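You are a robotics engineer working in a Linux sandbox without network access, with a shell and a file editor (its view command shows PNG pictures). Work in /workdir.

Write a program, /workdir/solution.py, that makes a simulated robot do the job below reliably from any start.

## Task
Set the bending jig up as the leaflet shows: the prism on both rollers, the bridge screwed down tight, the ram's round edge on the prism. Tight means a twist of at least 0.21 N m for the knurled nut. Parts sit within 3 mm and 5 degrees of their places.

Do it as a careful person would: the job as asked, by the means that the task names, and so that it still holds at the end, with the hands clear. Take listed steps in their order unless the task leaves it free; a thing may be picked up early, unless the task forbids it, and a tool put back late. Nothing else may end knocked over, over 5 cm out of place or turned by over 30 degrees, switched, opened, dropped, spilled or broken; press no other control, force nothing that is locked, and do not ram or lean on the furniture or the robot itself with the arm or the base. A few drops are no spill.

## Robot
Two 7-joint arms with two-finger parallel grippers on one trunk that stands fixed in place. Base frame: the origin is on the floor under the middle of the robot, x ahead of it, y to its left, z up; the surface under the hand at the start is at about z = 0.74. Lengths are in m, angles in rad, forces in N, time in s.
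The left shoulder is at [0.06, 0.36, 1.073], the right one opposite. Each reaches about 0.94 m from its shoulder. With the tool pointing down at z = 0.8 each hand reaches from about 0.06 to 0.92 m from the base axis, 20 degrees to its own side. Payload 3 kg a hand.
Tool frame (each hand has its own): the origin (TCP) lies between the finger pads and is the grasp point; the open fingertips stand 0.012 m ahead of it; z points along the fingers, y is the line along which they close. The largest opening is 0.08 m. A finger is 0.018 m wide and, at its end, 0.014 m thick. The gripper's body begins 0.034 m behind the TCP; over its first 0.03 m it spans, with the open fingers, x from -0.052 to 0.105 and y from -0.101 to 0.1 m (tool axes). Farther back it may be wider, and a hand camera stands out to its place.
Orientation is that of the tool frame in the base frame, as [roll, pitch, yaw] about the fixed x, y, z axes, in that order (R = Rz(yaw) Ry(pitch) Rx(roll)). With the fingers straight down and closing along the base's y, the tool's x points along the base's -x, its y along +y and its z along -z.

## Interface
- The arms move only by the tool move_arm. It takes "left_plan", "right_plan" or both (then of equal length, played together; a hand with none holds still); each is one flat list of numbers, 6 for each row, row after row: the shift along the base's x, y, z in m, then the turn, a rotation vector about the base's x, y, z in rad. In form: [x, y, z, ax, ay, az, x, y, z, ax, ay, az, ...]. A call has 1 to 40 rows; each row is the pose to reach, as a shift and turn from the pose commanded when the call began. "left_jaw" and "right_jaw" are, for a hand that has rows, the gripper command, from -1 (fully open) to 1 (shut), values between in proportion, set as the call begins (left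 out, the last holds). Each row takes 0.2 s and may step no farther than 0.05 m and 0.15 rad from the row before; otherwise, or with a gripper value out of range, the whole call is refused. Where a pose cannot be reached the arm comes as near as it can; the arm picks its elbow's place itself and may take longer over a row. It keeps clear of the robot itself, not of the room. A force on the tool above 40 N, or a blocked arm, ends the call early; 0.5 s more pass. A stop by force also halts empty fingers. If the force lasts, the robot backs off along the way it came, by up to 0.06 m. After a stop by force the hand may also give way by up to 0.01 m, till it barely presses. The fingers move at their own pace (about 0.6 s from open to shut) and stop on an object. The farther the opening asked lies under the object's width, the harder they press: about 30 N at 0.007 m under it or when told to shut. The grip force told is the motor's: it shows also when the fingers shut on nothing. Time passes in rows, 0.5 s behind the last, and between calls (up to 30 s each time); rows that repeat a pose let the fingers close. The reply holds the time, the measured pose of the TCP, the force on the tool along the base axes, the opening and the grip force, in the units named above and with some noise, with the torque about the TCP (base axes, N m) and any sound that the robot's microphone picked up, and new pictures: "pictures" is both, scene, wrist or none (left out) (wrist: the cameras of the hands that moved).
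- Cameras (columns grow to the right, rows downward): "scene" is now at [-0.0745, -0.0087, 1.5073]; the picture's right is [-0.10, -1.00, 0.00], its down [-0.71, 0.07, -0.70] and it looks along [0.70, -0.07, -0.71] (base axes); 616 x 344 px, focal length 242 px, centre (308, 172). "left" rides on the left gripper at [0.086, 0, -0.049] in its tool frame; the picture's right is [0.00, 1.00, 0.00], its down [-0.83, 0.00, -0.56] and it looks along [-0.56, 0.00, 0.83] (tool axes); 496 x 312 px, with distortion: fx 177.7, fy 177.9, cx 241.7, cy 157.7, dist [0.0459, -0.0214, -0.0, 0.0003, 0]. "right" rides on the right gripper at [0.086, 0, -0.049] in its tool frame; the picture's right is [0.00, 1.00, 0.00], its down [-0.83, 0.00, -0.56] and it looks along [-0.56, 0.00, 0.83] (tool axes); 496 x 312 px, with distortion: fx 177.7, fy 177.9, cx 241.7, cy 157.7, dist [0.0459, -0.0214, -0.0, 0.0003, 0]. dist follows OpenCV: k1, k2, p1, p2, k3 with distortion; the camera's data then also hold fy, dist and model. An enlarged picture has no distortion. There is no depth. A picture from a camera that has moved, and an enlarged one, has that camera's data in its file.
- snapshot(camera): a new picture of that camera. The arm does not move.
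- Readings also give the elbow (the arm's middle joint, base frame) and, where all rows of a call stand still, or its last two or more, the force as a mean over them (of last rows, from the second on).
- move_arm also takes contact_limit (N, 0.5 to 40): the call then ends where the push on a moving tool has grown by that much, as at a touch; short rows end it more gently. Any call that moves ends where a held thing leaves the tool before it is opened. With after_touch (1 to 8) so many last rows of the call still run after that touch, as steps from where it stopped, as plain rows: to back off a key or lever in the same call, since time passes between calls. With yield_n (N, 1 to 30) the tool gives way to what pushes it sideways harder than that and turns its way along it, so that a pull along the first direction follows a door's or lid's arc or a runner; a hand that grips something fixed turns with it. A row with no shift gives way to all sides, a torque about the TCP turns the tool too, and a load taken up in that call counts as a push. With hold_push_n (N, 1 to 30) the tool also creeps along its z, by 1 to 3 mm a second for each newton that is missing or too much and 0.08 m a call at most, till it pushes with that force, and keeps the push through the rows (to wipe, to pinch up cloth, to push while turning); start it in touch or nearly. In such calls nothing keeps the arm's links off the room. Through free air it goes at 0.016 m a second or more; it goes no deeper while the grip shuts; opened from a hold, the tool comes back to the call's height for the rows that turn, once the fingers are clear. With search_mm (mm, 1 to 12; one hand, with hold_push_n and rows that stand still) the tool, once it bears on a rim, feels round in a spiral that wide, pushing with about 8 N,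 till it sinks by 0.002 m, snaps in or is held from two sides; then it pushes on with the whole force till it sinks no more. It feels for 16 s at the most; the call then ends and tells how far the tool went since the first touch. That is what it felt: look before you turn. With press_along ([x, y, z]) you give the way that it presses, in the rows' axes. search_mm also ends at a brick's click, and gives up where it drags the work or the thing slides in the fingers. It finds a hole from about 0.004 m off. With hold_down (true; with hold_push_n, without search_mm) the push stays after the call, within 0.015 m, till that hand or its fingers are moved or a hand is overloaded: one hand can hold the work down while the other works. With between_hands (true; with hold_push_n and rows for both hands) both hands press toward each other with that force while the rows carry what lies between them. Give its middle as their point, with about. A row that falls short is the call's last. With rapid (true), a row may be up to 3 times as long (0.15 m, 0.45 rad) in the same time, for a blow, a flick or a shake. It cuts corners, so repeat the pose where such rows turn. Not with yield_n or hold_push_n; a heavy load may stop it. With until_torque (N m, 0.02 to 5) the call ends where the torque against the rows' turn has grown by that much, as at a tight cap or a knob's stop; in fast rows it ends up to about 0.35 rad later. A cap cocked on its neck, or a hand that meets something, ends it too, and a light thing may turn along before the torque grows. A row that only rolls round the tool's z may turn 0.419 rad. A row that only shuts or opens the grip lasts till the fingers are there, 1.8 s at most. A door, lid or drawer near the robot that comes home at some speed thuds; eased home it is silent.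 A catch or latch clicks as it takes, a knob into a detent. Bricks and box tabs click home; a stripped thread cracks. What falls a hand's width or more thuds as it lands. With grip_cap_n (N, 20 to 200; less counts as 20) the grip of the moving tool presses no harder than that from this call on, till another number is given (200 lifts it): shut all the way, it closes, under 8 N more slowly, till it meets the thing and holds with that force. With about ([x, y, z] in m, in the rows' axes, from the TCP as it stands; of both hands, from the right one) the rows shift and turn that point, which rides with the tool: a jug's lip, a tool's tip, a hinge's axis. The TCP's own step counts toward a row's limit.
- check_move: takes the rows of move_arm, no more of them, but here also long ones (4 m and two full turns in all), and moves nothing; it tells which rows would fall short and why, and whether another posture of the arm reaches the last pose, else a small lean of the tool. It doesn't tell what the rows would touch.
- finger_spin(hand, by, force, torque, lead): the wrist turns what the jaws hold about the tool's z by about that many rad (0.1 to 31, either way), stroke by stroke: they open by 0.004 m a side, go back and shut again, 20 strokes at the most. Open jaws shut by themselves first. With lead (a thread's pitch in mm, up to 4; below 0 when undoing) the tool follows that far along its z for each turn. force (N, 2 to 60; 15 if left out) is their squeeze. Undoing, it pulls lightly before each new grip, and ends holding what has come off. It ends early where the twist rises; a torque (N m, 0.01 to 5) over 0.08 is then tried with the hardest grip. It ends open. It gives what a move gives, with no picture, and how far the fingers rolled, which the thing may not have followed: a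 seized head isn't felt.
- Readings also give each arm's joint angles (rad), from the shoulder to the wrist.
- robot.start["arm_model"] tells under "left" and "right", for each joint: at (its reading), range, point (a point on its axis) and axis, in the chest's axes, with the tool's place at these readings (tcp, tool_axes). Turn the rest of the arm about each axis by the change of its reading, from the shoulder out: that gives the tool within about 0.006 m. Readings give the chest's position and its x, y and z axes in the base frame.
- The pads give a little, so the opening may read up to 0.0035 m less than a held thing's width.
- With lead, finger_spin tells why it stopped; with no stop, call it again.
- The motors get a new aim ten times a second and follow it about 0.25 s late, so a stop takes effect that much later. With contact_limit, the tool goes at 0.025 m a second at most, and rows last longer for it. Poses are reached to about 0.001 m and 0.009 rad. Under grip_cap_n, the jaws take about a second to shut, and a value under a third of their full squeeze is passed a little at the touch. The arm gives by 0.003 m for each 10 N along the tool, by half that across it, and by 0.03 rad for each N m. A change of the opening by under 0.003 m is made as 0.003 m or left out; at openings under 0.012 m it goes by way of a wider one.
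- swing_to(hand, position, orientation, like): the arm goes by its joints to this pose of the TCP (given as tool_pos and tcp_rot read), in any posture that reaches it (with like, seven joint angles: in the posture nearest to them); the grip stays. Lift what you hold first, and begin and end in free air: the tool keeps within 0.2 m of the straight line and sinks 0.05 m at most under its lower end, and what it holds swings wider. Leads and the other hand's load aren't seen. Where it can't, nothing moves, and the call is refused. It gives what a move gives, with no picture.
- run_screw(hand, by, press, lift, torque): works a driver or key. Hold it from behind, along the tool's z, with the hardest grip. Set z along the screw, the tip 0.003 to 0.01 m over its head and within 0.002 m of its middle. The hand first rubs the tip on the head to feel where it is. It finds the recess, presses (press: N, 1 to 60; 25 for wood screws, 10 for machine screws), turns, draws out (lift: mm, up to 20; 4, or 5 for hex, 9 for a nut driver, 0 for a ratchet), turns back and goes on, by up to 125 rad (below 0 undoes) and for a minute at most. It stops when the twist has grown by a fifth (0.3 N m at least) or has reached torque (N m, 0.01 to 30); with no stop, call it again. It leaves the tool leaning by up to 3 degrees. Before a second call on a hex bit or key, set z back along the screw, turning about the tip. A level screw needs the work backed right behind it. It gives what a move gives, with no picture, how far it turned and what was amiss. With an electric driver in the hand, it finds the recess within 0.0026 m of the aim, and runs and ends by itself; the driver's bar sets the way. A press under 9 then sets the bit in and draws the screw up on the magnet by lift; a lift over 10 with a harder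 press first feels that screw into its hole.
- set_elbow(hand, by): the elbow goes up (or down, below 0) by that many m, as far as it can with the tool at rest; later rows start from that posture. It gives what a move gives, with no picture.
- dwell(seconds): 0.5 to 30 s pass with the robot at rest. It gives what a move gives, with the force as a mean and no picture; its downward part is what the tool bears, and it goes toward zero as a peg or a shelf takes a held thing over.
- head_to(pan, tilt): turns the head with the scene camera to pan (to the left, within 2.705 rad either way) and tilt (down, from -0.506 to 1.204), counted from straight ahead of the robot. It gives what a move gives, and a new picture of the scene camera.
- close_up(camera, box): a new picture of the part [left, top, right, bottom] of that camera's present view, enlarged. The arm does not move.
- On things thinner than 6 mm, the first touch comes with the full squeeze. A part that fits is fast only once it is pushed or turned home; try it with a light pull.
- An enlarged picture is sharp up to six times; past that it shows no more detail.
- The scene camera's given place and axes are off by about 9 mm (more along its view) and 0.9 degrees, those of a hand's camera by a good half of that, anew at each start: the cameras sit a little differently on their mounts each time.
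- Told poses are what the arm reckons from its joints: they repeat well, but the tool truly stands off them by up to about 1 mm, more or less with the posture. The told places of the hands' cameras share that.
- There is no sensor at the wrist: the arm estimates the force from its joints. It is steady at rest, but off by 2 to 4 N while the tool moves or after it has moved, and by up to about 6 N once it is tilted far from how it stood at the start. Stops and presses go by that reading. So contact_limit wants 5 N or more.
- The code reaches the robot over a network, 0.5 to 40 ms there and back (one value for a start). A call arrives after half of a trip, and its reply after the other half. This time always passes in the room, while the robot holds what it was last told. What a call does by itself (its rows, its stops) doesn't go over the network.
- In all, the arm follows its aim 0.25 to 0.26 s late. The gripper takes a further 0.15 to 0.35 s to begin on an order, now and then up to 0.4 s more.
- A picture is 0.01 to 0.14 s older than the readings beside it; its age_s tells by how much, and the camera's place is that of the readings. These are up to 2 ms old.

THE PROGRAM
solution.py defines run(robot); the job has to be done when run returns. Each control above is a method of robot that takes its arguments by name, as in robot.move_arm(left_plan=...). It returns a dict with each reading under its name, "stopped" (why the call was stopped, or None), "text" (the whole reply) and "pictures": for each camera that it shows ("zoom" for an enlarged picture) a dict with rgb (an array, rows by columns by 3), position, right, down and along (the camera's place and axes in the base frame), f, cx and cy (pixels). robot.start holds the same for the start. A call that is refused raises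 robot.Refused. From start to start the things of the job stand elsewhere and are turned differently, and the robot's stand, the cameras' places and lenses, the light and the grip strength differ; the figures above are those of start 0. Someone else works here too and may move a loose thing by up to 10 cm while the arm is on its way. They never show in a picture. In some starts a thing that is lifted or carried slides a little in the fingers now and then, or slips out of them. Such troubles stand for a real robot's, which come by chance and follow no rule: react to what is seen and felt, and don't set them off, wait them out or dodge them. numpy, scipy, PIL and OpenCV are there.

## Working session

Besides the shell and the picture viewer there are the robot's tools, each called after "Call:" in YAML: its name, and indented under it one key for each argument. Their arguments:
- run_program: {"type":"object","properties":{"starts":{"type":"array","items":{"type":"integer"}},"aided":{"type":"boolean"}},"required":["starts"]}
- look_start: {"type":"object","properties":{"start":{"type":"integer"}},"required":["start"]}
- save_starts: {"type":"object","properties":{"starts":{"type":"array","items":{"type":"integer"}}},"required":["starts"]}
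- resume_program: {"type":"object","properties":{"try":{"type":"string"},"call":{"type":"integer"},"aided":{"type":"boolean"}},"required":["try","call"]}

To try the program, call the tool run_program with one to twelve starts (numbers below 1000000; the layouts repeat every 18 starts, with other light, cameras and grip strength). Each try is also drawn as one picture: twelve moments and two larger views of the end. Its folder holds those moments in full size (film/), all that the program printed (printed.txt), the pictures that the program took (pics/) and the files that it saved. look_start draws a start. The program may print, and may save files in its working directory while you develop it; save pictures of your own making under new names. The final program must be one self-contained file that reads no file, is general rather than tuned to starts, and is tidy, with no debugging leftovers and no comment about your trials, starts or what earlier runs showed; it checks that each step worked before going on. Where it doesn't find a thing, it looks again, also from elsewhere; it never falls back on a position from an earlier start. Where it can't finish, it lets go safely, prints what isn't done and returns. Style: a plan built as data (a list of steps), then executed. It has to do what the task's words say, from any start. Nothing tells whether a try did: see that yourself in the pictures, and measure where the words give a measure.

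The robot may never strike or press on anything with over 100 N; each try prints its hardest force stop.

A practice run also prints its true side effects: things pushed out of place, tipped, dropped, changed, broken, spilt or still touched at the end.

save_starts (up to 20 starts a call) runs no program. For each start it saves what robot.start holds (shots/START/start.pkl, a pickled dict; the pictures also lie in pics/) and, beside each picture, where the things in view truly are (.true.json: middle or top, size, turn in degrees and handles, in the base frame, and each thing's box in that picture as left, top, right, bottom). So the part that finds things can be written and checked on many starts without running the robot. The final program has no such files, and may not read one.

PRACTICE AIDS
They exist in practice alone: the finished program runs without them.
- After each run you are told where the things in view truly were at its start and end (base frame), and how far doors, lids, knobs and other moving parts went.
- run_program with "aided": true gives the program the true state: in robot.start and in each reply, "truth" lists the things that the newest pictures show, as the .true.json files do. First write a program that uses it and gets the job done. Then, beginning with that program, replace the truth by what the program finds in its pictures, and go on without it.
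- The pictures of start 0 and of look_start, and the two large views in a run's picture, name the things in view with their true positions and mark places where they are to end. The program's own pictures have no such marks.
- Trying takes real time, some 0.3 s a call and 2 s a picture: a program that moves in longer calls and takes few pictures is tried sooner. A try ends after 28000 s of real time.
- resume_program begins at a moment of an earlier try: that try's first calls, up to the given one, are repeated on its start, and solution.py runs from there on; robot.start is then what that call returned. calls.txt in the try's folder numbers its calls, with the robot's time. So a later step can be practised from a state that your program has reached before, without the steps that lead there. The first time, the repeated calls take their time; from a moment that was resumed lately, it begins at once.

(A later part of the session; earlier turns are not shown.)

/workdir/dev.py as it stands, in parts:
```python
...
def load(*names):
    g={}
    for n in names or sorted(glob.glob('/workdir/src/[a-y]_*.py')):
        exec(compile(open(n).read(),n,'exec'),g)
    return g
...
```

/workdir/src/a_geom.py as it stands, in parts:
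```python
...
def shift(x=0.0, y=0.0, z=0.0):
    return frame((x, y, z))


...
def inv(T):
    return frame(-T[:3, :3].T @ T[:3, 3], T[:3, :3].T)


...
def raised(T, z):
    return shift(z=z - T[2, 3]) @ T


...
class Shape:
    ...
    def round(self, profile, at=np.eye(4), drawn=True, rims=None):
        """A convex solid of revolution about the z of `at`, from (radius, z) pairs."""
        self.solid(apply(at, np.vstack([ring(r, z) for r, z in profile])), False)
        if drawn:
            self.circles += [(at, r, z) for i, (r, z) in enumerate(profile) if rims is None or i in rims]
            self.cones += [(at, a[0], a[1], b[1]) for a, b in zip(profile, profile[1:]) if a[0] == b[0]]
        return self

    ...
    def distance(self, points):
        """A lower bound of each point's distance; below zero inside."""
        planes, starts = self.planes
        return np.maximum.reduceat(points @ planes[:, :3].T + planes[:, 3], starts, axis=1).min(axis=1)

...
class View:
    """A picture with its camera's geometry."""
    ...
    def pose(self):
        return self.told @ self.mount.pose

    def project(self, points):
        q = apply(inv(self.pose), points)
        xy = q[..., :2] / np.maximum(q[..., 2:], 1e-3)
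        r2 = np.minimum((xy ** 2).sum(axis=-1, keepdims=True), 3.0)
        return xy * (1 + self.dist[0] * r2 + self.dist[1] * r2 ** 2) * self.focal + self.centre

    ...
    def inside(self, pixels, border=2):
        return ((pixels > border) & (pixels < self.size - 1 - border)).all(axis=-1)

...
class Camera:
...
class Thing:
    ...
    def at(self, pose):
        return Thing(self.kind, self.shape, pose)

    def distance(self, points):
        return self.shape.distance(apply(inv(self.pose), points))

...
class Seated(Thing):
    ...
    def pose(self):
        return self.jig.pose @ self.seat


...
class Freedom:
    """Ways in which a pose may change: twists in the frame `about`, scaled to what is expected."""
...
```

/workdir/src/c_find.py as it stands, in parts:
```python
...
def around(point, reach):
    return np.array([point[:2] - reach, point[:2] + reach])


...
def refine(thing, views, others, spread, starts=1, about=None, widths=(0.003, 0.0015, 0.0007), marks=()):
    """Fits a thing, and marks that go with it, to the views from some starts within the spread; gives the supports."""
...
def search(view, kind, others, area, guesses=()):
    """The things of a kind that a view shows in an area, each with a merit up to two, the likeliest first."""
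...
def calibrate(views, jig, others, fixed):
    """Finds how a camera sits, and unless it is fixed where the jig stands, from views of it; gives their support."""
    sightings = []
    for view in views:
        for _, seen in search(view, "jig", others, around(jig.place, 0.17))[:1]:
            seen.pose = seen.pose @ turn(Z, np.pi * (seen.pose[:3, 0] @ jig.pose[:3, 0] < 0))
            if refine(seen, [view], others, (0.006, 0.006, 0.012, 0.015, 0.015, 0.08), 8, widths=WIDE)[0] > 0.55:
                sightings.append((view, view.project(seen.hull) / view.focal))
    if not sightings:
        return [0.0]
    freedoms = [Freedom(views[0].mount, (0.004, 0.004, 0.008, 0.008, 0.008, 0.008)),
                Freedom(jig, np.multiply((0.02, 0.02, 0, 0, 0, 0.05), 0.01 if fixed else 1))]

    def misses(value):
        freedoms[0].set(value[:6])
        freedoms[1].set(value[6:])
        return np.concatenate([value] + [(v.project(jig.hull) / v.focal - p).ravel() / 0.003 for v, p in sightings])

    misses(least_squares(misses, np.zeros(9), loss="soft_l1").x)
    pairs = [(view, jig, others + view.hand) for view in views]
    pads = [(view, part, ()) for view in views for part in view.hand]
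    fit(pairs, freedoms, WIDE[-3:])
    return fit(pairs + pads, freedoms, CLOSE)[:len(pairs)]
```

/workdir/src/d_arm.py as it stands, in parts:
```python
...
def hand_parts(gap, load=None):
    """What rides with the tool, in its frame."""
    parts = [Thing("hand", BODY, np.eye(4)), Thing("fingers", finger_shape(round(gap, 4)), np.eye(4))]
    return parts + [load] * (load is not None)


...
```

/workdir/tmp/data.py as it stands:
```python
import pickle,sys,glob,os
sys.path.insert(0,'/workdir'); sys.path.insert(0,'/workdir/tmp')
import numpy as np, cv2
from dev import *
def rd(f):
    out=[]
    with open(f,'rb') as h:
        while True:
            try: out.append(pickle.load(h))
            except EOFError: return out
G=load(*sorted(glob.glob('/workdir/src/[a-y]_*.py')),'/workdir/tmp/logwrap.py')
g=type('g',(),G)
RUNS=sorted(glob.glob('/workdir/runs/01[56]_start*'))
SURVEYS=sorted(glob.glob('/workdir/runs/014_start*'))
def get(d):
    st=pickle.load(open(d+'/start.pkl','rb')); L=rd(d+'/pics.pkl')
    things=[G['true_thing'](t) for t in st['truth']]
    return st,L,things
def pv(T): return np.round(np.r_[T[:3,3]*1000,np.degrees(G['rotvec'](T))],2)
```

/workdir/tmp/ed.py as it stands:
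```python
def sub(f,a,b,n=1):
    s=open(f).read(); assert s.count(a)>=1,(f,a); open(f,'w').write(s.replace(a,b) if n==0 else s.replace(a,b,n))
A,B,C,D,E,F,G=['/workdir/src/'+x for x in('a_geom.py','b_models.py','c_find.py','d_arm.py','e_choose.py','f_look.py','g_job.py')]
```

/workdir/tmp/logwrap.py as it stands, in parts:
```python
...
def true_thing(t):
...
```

View /workdir/tmp/m.png

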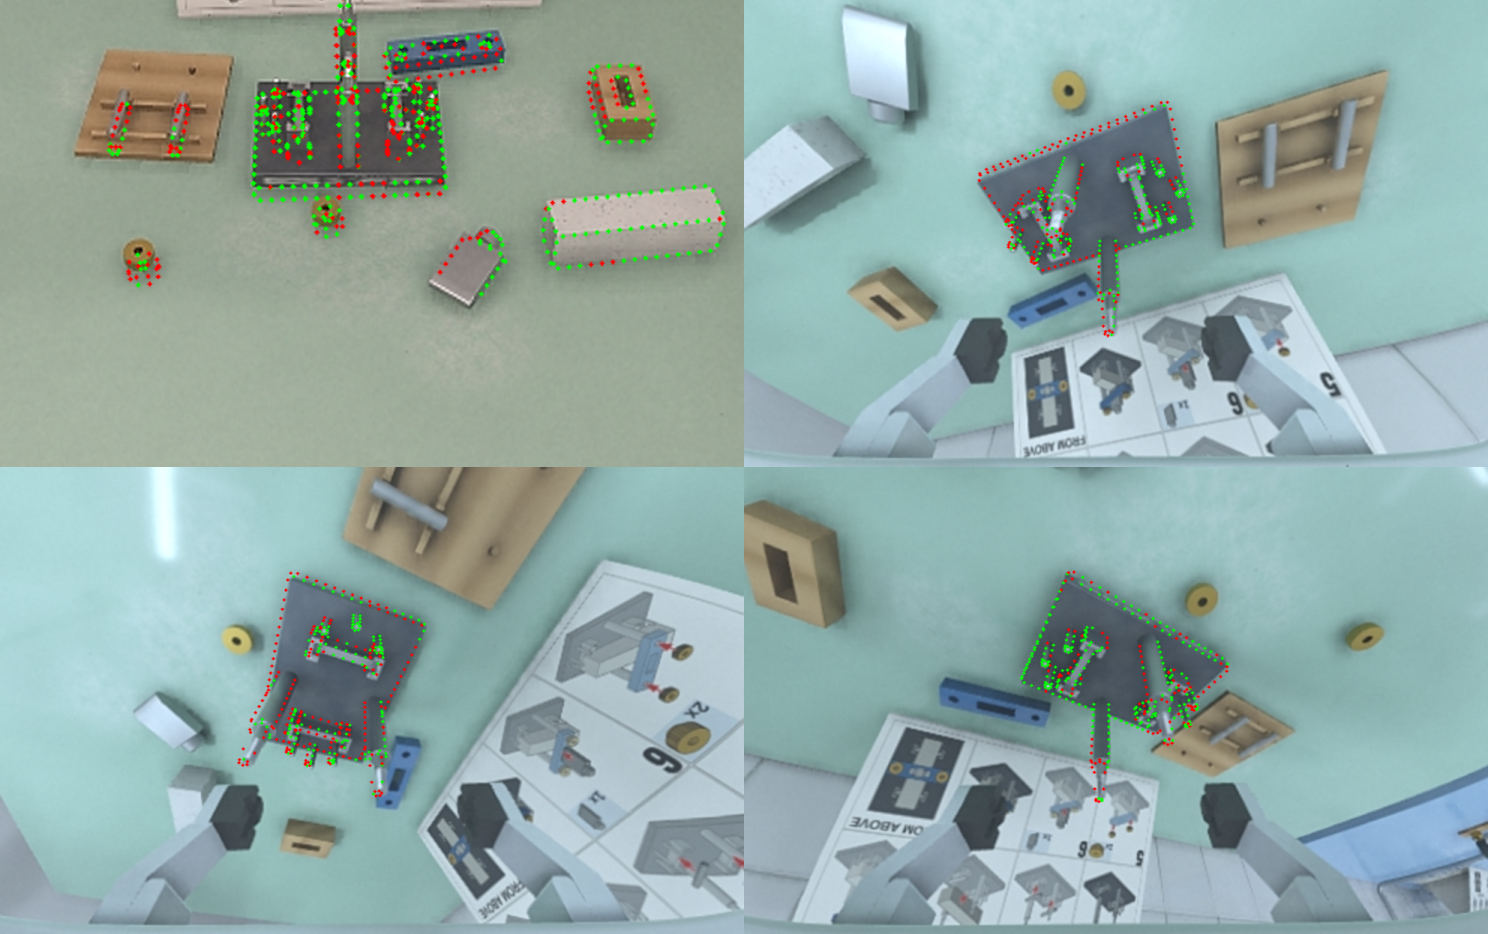

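```bash
cd /workdir/tmp && cat > s1.py <<'E'
# scene calibration against truth on all saved overviews
from rp import *
import time
from scipy.optimize import least_squares
def cases():
    for d in sorted(glob.glob('/workdir/runs/01[4-9]_start*')+glob.glob('/workdir/runs/0[2-9]*_start*')):
        if not os.path.exists(d+'/start.pkl'): continue
        st=pickle.load(open(d+'/start.pkl','rb'))
        if not st.get('truth'): continue
        with open(d+'/pics.pkl','rb') as h:
            while True:
                e=pickle.load(h)
                if e['cam']=='scene' and e['pic']['f']>300: break
        yield d,st,e
def evaluate(d,st,e):
    R=type('R',(),dict(start=st)); cam=g.Camera(R,'scene'); v=g.View(e['pic'],cam.mount)
    tr=[g.true_thing(t) for t in (e.get('truth') or st['truth'])]
    J=[t for t in tr if t.kind=='jig'] or [t for t in map(g.true_thing,st['truth']) if t.kind=='jig']
    jig=J[0]; jig.pose=g.raised(jig.pose,g.LEVEL)
    t0=time.process_time(); s=g.calibrate([v],jig,[],True); dt=time.process_time()-t0
    errs=[]
    for t in tr:
        if t.kind in('prism','bridge','nut','holder','board'):
            f=g.search(v,t.kind,[u for u in tr if u is not t and u.kind!='leaflet'],g.around(t.middle,0.09))
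            f=[u for m,u in f if np.linalg.norm(u.middle-t.middle)<0.04]
            if f: errs.append(np.linalg.norm((f[0].middle-t.middle)[:2])*1000)
    return '%s sup %.2f mount %s errs %s cpu %.1f'%(d[-12:],s[0],pv(cam.mount.pose).round(1).tolist(),np.round(errs).astype(int).tolist(),dt)
if __name__=='__main__':
    from multiprocessing import Pool
    C=list(cases())
    with Pool(2) as p:
        for l in p.starmap(evaluate,C): print(l)
E
OMP_NUM_THREADS=1 python3 s1.py
```

```text
/014_start18 sup 0.81 mount [2.5, 0.9, 1.1, -0.2, 0.6, -0.0] errs [1, 0, 3, 2] cpu 1.7
/014_start19 sup 0.81 mount [-2.2, 0.1, 1.3, -0.1, -0.5, -0.0] errs [5, 1, 2, 2, 1] cpu 2.0
/014_start20 sup 0.85 mount [-1.7, 0.5, -0.6, -0.1, -0.4, -0.0] errs [2, 3, 12, 2, 1] cpu 1.7
/014_start21 sup 0.81 mount [2.5, 2.6, 2.4, -0.6, 0.6, 0.0] errs [2, 1, 2, 4, 2, 2] cpu 2.1
/014_start22 sup 0.85 mount [-2.7, 2.2, 1.1, -0.6, -0.6, -0.1] errs [0, 3, 3, 2, 2] cpu 2.0
/014_start23 sup 0.83 mount [-1.3, 1.3, -0.1, -0.4, -0.3, -0.1] errs [1, 3, 1, 1] cpu 1.9
/014_start24 sup 0.86 mount [-1.8, 1.0, 0.6, -0.3, -0.5, -0.1] errs [2, 3, 6, 4] cpu 1.9
/014_start25 sup 0.85 mount [-6.5, -2.4, -0.3, 0.6, -1.6, -0.1] errs [1, 1, 2, 1, 3] cpu 2.0
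/014_start26 sup 0.81 mount [-0.8, 1.2, -1.2, -0.3, -0.2, 0.0] errs [12, 8, 9, 7] cpu 1.9
/014_start27 sup 0.82 mount [0.3, -1.6, -2.6, 0.4, 0.1, 0.0] errs [8, 6, 2, 7] cpu 2.1
/014_start30 sup 0.82 mount [0.2, -3.7, -0.6, 0.9, 0.0, -0.0] errs [3, 2, 7, 8, 5] cpu 2.0
/014_start35 sup 0.82 mount [0.5, 0.2, 2.2, -0.1, 0.2, 0.1] errs [2, 3, 12, 3, 3, 3] cpu 1.7
/015_start18 sup 0.86 mount [2.6, 1.0, 1.0, -0.2, 0.6, -0.0] errs [1, 1, 2, 1] cpu 1.7
/015_start23 sup 0.83 mount [-1.3, 1.3, -0.1, -0.4, -0.3, -0.1] errs [1, 2, 1, 1] cpu 2.0
/016_start20 sup 0.85 mount [-1.7, 0.5, -0.5, -0.1, -0.4, -0.0] errs [2, 3, 12, 2, 1] cpu 1.8
/016_start21 sup 0.82 mount [2.5, 2.7, 2.2, -0.6, 0.6, 0.0] errs [1, 1, 1, 4, 2, 2] cpu 2.1
/016_start22 sup 0.86 mount [-2.7, 2.2, 1.0, -0.6, -0.6, -0.1] errs [0, 3, 3, 2, 2] cpu 2.1
/016_start24 sup 0.85 mount [-1.8, 1.0, 0.6, -0.3, -0.5, -0.1] errs [2, 4, 5, 4] cpu 1.8
/016_start28 sup 0.81 mount [2.3, -1.1, -3.0, 0.3, 0.5, 0.1] errs [3, 3, 4, 2, 4, 5] cpu 2.0
/016_start29 sup 0.86 mount [-0.8, -1.4, -1.2, 0.3, -0.2, 0.0] errs [2, 1, 1, 1] cpu 2.3
/016_start31 sup 0.83 mount [-0.1, -2.0, 0.2, 0.4, -0.1, -0.0] errs [1, 0, 2, 1, 2] cpu 2.1
/016_start32 sup 0.83 mount [1.1, 0.8, -0.6, -0.2, 0.2, 0.0] errs [2, 2, 1, 2] cpu 2.1
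/016_start33 sup 0.83 mount [-0.7, 1.5, -2.2, -0.4, -0.2, -0.1] errs [6, 3, 2, 5] cpu 2.1
/016_start34 sup 0.83 mount [-0.2, 1.0, 0.0, -0.2, -0.0, 0.0] errs [2, 3, 1, 2, 1] cpu 1.8
s/017_start1 sup 0.86 mount [0.1, -0.4, -0.9, 0.1, 0.0, 0.0] errs [3, 2, 3, 2, 8] cpu 2.1
s/017_start9 sup 0.82 mount [1.5, 0.6, 1.5, -0.2, 0.4, 0.0] errs [1, 1, 1, 3] cpu 2.5
s/018_start0 sup 0.86 mount [1.0, 0.1, 0.7, -0.0, 0.3, -0.1] errs [8, 6, 4, 4] cpu 1.8
s/018_start2 sup 0.76 mount [2.5, 0.9, 2.2, -0.2, 0.6, -0.0] errs [4, 5, 7, 2, 6] cpu 2.0
s/018_start6 sup 0.84 mount [-1.5, 0.3, -1.8, -0.1, -0.4, -0.1] errs [3, 5, 2, 6] cpu 1.8
s/018_start7 sup 0.83 mount [0.5, 1.7, -0.5, -0.4, 0.1, -0.0] errs [1, 2, 3, 3, 1] cpu 2.0
/019_start11 sup 0.87 mount [-1.7, -0.2, 0.8, 0.0, -0.4, 0.0] errs [2, 2, 1, 1] cpu 2.3
/019_start12 sup 0.85 mount [-0.4, -1.2, -0.8, 0.3, -0.1, 0.0] errs [2, 2, 3, 4, 2] cpu 2.1
/019_start13 sup 0.76 mount [-0.1, 1.3, -1.6, -0.3, -0.0, 0.0] errs [7, 3, 6, 6, 8] cpu 2.3
/019_start14 sup 0.85 mount [0.2, -0.0, -1.3, -0.0, 0.0, 0.0] errs [1, 2, 1, 4] cpu 2.1
/019_start15 sup 0.87 mount [-2.1, 2.3, 1.1, -0.6, -0.5, -0.1] errs [2, 1, 0, 2] cpu 2.2
s/019_start4 sup 0.88 mount [-1.7, 0.5, -1.2, -0.1, -0.4, 0.0] errs [0, 3, 3, 3, 3] cpu 2.2
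s/019_start5 sup 0.74 mount [0.2, 2.8, 1.8, -0.7, 0.1, -0.0] errs [3, 6, 9, 15] cpu 2.0
s/019_start6 sup 0.84 mount [-1.5, 0.3, -1.7, -0.1, -0.4, -0.1] errs [3, 5, 2, 6] cpu 1.9
```

```bash
cd /workdir/tmp && python3 - <<'E'
from ed import *
sub(C,"Freedom(views[0].mount, (0.004, 0.004, 0.008, 0.008, 0.008, 0.008)),","Freedom(views[0].mount, np.multiply((0.004, 0.004, 0.008, 0.008, 0.008, 0.008), 3 if fixed else 1)),")
sub(C,"(v.project(jig.hull) / v.focal - p).ravel() / 0.003","(v.project(jig.hull) / v.focal - p).ravel() / (0.001 if fixed else 0.003)")
E
OMP_NUM_THREADS=1 python3 s1.py | cut -c1-110 | awk 'NR>12 || NR==9|| NR==10|| NR==11 || NR==12'
```

```text
/014_start26 sup 0.86 mount [-0.9, 1.2, -8.9, -0.4, -0.2, 0.6] errs [5, 5, 5, 2] cpu 2.0
/014_start27 sup 0.83 mount [-0.2, -2.0, -10.8, 0.4, 0.2, -0.4] errs [2, 1, 2, 4] cpu 2.1
/014_start30 sup 0.85 mount [0.6, -5.0, 2.3, 0.9, -0.0, 0.2] errs [1, 2, 3, 3, 2] cpu 2.0
/014_start35 sup 0.85 mount [-0.5, -1.3, 5.7, -0.2, 0.2, 0.3] errs [1, 1, 11, 2, 2, 1] cpu 1.7
/015_start18 sup 0.86 mount [3.1, 0.9, 1.9, -0.2, 0.6, -0.2] errs [2, 0, 2, 2] cpu 1.7
/015_start23 sup 0.84 mount [-1.0, 1.0, -0.1, -0.4, -0.3, -0.2] errs [1, 2, 1, 2] cpu 2.0
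/016_start20 sup 0.86 mount [-1.7, 0.3, -5.3, -0.2, -0.5, 0.2] errs [1, 2, 10, 1, 1] cpu 1.7
/016_start21 sup 0.83 mount [2.2, 2.7, 4.0, -0.7, 0.6, -0.1] errs [1, 1, 0, 2, 1, 2] cpu 2.1
/016_start22 sup 0.88 mount [-2.3, 1.8, 1.1, -0.6, -0.7, -0.3] errs [0, 2, 2, 1, 1] cpu 2.0
/016_start24 sup 0.85 mount [-0.8, 1.1, -0.4, -0.3, -0.5, -0.4] errs [1, 1, 0, 3] cpu 1.9
/016_start28 sup 0.83 mount [2.6, -1.4, -12.9, 0.2, 0.5, 0.4] errs [2, 1, 2, 1, 2, 1] cpu 1.7
/016_start29 sup 0.85 mount [-0.8, -2.1, -3.3, 0.3, -0.2, -0.1] errs [2, 0, 1, 1] cpu 2.2
/016_start31 sup 0.83 mount [1.1, -3.1, 1.5, 0.4, -0.1, 0.1] errs [1, 0, 1, 1, 1] cpu 2.1
/016_start32 sup 0.84 mount [1.1, 0.4, -2.6, -0.2, 0.2, 0.2] errs [0, 1, 1, 1] cpu 2.0
/016_start33 sup 0.84 mount [-0.7, 1.3, -11.5, -0.4, -0.1, -0.2] errs [1, 1, 2, 2] cpu 1.9
/016_start34 sup 0.82 mount [-0.7, 0.9, -1.6, -0.3, -0.0, 0.1] errs [3, 2, 1, 2, 1] cpu 1.8
s/017_start1 sup 0.86 mount [-0.2, -0.4, -3.0, 0.1, 0.0, 0.0] errs [3, 1, 2, 2, 1] cpu 2.1
s/017_start9 sup 0.83 mount [0.9, -0.1, 4.4, -0.2, 0.4, 0.0] errs [0, 0, 1, 2] cpu 2.3
s/018_start0 sup 0.87 mount [0.8, 0.4, 1.6, 0.1, 0.3, -0.6] errs [4, 4, 3, 2] cpu 1.7
s/018_start2 sup 0.84 mount [2.4, 0.4, 14.5, -0.2, 0.6, -0.3] errs [1, 1, 3, 2, 2] cpu 2.0
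s/018_start6 sup 0.85 mount [-1.1, 0.6, -11.3, -0.1, -0.4, -0.5] errs [2, 2, 0, 3] cpu 1.8
s/018_start7 sup 0.86 mount [1.1, 1.2, -4.0, -0.5, 0.1, -0.2] errs [1, 1, 0, 2, 2] cpu 2.0
/019_start11 sup 0.86 mount [-2.1, -0.8, 1.8, -0.0, -0.4, 0.2] errs [2, 0, 1, 0] cpu 1.9
/019_start12 sup 0.84 mount [-0.4, -1.8, -3.0, 0.2, -0.1, 0.1] errs [2, 2, 2, 3, 1] cpu 1.9
/019_start13 sup 0.86 mount [0.5, 1.3, -14.5, -0.4, -0.1, -0.4] errs [3, 2, 3, 3, 5] cpu 2.2
/019_start14 sup 0.86 mount [0.5, -0.4, -5.6, -0.0, 0.0, 0.2] errs [0, 0, 0, 2] cpu 2.0
/019_start15 sup 0.86 mount [-1.6, 1.8, 1.3, -0.6, -0.6, -0.1] errs [2, 1, 1, 2] cpu 2.1
s/019_start4 sup 0.89 mount [-1.4, 0.1, -3.8, -0.2, -0.5, 0.2] errs [0, 3, 0, 1, 1] cpu 1.9
s/019_start5 sup 0.86 mount [0.4, 3.4, 6.0, -0.9, 0.1, -0.9] errs [4, 3, 2, 4] cpu 2.0
s/019_start6 sup 0.85 mount [-1.0, 0.6, -11.2, -0.1, -0.4, -0.5] errs [2, 2, 0, 3] cpu 1.8
```

```bash
cd /workdir/tmp && cat > s2.py <<'E'
# hand calibration against truth
from rp import *
import time
def cases():
    for d in sorted(glob.glob('/workdir/runs/01[7-9]_start*')+glob.glob('/workdir/runs/0[2-9]*_start*')):
        if os.path.exists(d+'/start.pkl') and pickle.load(open(d+'/start.pkl','rb')).get('truth'): yield d
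def evaluate(d):
    st=pickle.load(open(d+'/start.pkl','rb')); L=[]
    with open(d+'/pics.pkl','rb') as h:
        while True:
            e=pickle.load(h); L.append(e)
            if e['n']>24: break
    seen={}
    for tr in [st['truth']]+[e['truth'] for e in L if e['n']<20 and e['truth']]:
        for t in tr: seen[(t['name'],tuple(np.round(t['centre'],2)))]=t
    tr=[g.true_thing(t) for t in seen.values()]; out=[]; R=type('R',(),dict(start=st))
    for hand in g.HANDS:
        cam=g.Camera(R,hand); views=[]
        for e in [e for e in L if e['cam']==hand and e['n']<19][:3]:
            v=g.View(e['pic'],cam.mount); v.tool=v.told@g.inv(g.CAMERA); v.hand=[p.at(v.tool) for p in g.hand_parts(0.08)[1:]]; views.append(v)
        true=[t for t in tr if t.kind=='jig'][0]; true.pose=g.raised(true.pose,g.LEVEL); jig=true.at(g.shift(0.012,-0.008)@true.pose)
        s=g.calibrate(views,jig,[t for t in tr if t.kind=='leaflet'],False); errs=[]
        for t in tr:
            if t.kind in('nut','roller','bridge'):
                near=[v for v in views if v.inside(v.project(t.hull)).all() and t.distance(v.pose[None,:3,3])<0.33]; u=t.at(t.pose)
                if len(near)>1 and min(g.refine(u,near,[x for x in tr if x is not t],(.003,.003,.003,0,0,.05),3))>0.6: errs.append(u.middle-t.middle)
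        out.append((np.mean(s),(jig.place-true.place)*1000,np.array(errs).reshape(-1,3)*1000,pv(cam.mount.pose)))
    return d,out
if __name__=='__main__':
    from multiprocessing import Pool
    with Pool(2) as p: res=p.map(evaluate,list(cases()))
    O=[o for d,out in res for o in out]
    print('sup',np.mean([o[0] for o in O]).round(3),'jig rms',np.sqrt(np.mean([o[1]**2 for o in O],axis=0)).round(2),'max',np.abs([o[1] for o in O]).max(axis=0).round(1),'parts rms',np.sqrt((np.vstack([o[2] for o in O])**2).mean(axis=0)).round(2),'max',np.abs(np.vstack([o[2] for o in O])).max(axis=0).round(1),'mount sd',np.std([o[3] for o in O],axis=0).round(2))
    if len(sys.argv)>1:
        for d,out in res: print(d[-12:],*['%.2f %s %s |'%(o[0],o[1][:2].round(1),o[3].round(1).tolist()) for o in out])
E
OMP_NUM_THREADS=1 python3 s2.py 1; cp ../src/c_find.py c_bak.py; sed -i 's/3 if fixed else 1))/3 if fixed else 2))/' ../src/c_find.py; OMP_NUM_THREADS=1 python3 s2.py;  sed -i 's/(0.001 if fixed else 0.003)/0.001/' ../src/c_find.py; OMP_NUM_THREADS=1 python3 s2.py
```

```text
sup 0.775 jig rms [0.73 0.66 0.  ] max [2.2 1.1 0. ] parts rms [0.62 0.59 0.41] max [1.7 1.3 0.9] mount sd [2.45 2.8  6.03 0.22 0.15 0.08]
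s/017_start1 0.78 [-0.7 -1. ] [0.4, 6.0, -2.6, -0.4, -0.0, -0.0] | 0.80 [-0.1 -0.2] [1.4, -2.1, 0.3, -0.0, 0.1, -0.0] |
s/017_start9 0.78 [-0.8  0.3] [1.0, -2.2, 1.2, -0.1, -0.1, -0.0] | 0.72 [ 0.2 -0.3] [0.2, -0.2, -0.8, 0.1, -0.0, -0.0] |
s/018_start0 0.81 [ 0.2 -0.9] [-2.4, -5.2, 2.1, 0.3, -0.1, -0.0] | 0.79 [-0.4 -0.2] [3.2, 4.4, 0.3, -0.6, -0.1, -0.0] |
s/018_start2 0.76 [-0.1 -0.3] [-1.4, -1.6, -8.7, 0.1, -0.0, -0.0] | 0.77 [1.4 0.2] [-4.8, 1.4, -4.4, 0.0, -0.0, 0.1] |
s/018_start6 0.76 [-0.6 -0.7] [-2.8, -2.0, -5.3, -0.2, -0.3, -0.1] | 0.81 [0.3 0.9] [-1.1, -2.1, 7.0, -0.3, -0.1, 0.1] |
s/018_start7 0.78 [0.9 0.4] [-4.2, -1.9, -13.4, -0.2, -0.2, 0.0] | 0.79 [ 0.  -0.5] [0.1, 3.8, -0.2, 0.2, 0.1, 0.0] |
/019_start11 0.76 [-0.2 -1. ] [-1.9, -2.4, -7.1, -0.2, -0.2, -0.0] | 0.81 [0.6 0.5] [-5.5, -5.2, -1.1, 0.4, 0.1, 0.1] |
/019_start12 0.78 [-0.3  1.1] [2.7, 1.7, 2.8, -0.1, 0.2, 0.1] | 0.81 [-0.1  0.1] [-3.0, 3.4, -5.6, -0.0, -0.1, 0.0] |
/019_start13 0.78 [0.6 0.8] [1.0, 3.3, -6.8, 0.1, 0.2, 0.0] | 0.80 [-1.   0.6] [-0.5, 1.3, 11.8, -0.2, 0.4, 0.2] |
/019_start14 0.79 [-0.6  0. ] [0.4, 3.0, -7.2, -0.1, -0.1, -0.0] | 0.78 [ 0.6 -0.1] [2.6, 1.9, 4.8, 0.2, -0.0, -0.1] |
/019_start15 0.72 [ 0.5 -0.9] [2.1, 2.6, -1.1, -0.2, 0.1, -0.0] | 0.76 [-0.3  0.5] [0.9, -1.1, 1.5, -0.3, -0.2, -0.1] |
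s/019_start4 0.78 [-0.8  0.8] [4.2, -2.1, 3.6, -0.2, -0.1, -0.1] | 0.79 [-0.8 -0.9] [-0.5, 0.7, 7.7, -0.3, -0.1, -0.0] |
s/019_start5 0.67 [ 2.2 -0.8] [1.3, -0.8, -9.3, 0.1, -0.1, 0.0] | 0.78 [-0.6 -0.5] [-3.4, 0.4, 8.7, 0.2, -0.2, -0.0] |
s/019_start6 0.76 [-0.6 -0.7] [-2.8, -2.0, -5.4, -0.2, -0.3, -0.1] | 0.80 [0.4 0.9] [-1.2, -2.1, 7.1, -0.3, -0.0, 0.1] |
sup 0.779 jig rms [0.59 0.9  0.  ] max [1.4 2.9 0. ] parts rms [0.53 0.6  0.39] max [1.6 1.4 0.9] mount sd [2.5  3.08 5.97 0.36 0.21 0.14]
sup 0.779 jig rms [0.59 0.9  0.  ] max [1.4 2.9 0. ] parts rms [0.53 0.6  0.39] max [1.6 1.4 0.9] mount sd [2.5  3.08 5.97 0.36 0.21 0.14]
```

```bash
cd /workdir/tmp && sed -i 's/3 if fixed else 2))/3 if fixed else 1.4))/' ../src/c_find.py; OMP_NUM_THREADS=1 python3 s2.py 1 | cut -c1-130 | grep -E "rms|start5|start15|start2 |start9"; sed -i 's/3 if fixed else 1.4))/3 if fixed else 2))/' ../src/c_find.py; OMP_NUM_THREADS=1 python3 s2.py 1 | cut -c1-130 | tail -14; grep -n "0.001 for\|/ 0.00" ../src/c_find.py
```

```text
sup 0.775 jig rms [0.64 0.85 0.  ] max [1.4 2.6 0. ] parts rms [0.59 0.6  0.41] max [1.7 1.3 0.9] mount sd [2.46 2.92 5.86 0.27 0.
s/017_start9 0.78 [-0.8  0.2] [1.1, -2.3, 1.2, -0.2, -0.1, -0.0] | 0.72 [ 0.1 -0.3] [0.2, -0.1, -0.9, 0.1, -0.0, -0.1] |
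s/018_start2 0.76 [-0.1 -0.3] [-1.5, -1.5, -8.8, 0.2, -0.0, -0.0] | 0.77 [1.4 0.2] [-4.8, 1.4, -4.4, 0.0, -0.0, 0.2] |
/019_start15 0.73 [ 0.6 -0.9] [2.1, 3.0, -1.5, -0.2, 0.1, 0.0] | 0.76 [-0.2  0.4] [1.0, -1.3, 1.5, -0.3, -0.3, -0.2] |
s/019_start5 0.65 [ 1.4 -2.6] [-0.4, 0.6, -5.5, 0.4, -0.2, 0.2] | 0.77 [-0.6 -0.6] [-3.4, 0.4, 8.6, 0.3, -0.2, -0.0] |
s/017_start1 0.78 [-0.6 -1.1] [0.4, 6.0, -2.6, -0.4, -0.0, -0.1] | 0.80 [-0.1 -0.1] [1.3, -2.1, 0.3, -0.1, 0.2, -0.0] |
s/017_start9 0.78 [-0.8  0.2] [1.2, -2.3, 1.2, -0.2, -0.2, -0.0] | 0.72 [ 0.1 -0.3] [0.1, -0.0, -1.0, 0.2, -0.0, -0.1] |
s/018_start0 0.81 [ 0.2 -1. ] [-2.4, -5.2, 2.1, 0.4, -0.1, -0.0] | 0.80 [-0.2 -0.3] [3.7, 4.2, 0.4, -0.6, -0.2, 0.2] |
s/018_start2 0.76 [-0.1 -0.3] [-1.6, -1.4, -8.8, 0.2, 0.0, -0.1] | 0.77 [1.4 0.2] [-4.9, 1.4, -4.4, 0.1, -0.0, 0.2] |
s/018_start6 0.78 [-0.7 -1.1] [-2.8, -3.4, -3.8, -0.4, -0.3, -0.1] | 0.81 [0.4 0.9] [-0.9, -2.3, 7.1, -0.3, -0.1, 0.2] |
s/018_start7 0.77 [0.9 0.3] [-4.2, -2.2, -13.5, -0.3, -0.3, 0.0] | 0.79 [-0.  -0.5] [0.1, 4.0, -0.3, 0.2, 0.1, 0.0] |
/019_start11 0.76 [-0.2 -1.2] [-1.7, -2.7, -7.1, -0.3, -0.3, -0.1] | 0.81 [0.4 0.6] [-5.8, -5.2, -1.1, 0.4, 0.2, 0.1] |
/019_start12 0.78 [-0.2  1.2] [2.8, 1.8, 2.7, -0.0, 0.2, 0.2] | 0.81 [-0.1  0. ] [-2.9, 3.6, -5.7, 0.0, -0.2, 0.1] |
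/019_start13 0.77 [0.6 0.9] [0.8, 3.6, -7.1, 0.2, 0.2, -0.0] | 0.80 [-1.1  0.9] [-0.9, 1.2, 11.9, -0.3, 0.6, 0.1] |
/019_start14 0.79 [-0.6 -0. ] [0.5, 3.2, -7.4, -0.1, -0.1, 0.0] | 0.78 [ 0.6 -0.2] [2.4, 2.2, 4.6, 0.3, -0.0, -0.3] |
/019_start15 0.73 [ 0.6 -0.9] [2.2, 3.1, -1.6, -0.2, 0.1, 0.0] | 0.76 [-0.2  0.4] [1.1, -1.4, 1.5, -0.4, -0.3, -0.2] |
s/019_start4 0.78 [-0.8  0.7] [4.6, -2.3, 3.7, -0.3, -0.3, 0.0] | 0.79 [-0.7 -1. ] [-0.4, 0.6, 7.8, -0.3, -0.2, 0.0] |
s/019_start5 0.75 [ 0.6 -2.9] [-0.8, 4.3, -8.4, 1.1, -0.1, 0.3] | 0.77 [-0.6 -0.6] [-3.4, 0.5, 8.6, 0.3, -0.2, -0.1] |
s/019_start6 0.76 [-0.7 -1.1] [-2.7, -3.5, -3.8, -0.4, -0.3, -0.1] | 0.80 [0.5 0.9] [-1.0, -2.3, 7.1, -0.4, -0.0, 0.2] |
181:        return np.concatenate([value] + [(v.project(jig.hull) / v.focal - p).ravel() / 0.001 for v, p in sightings])
```

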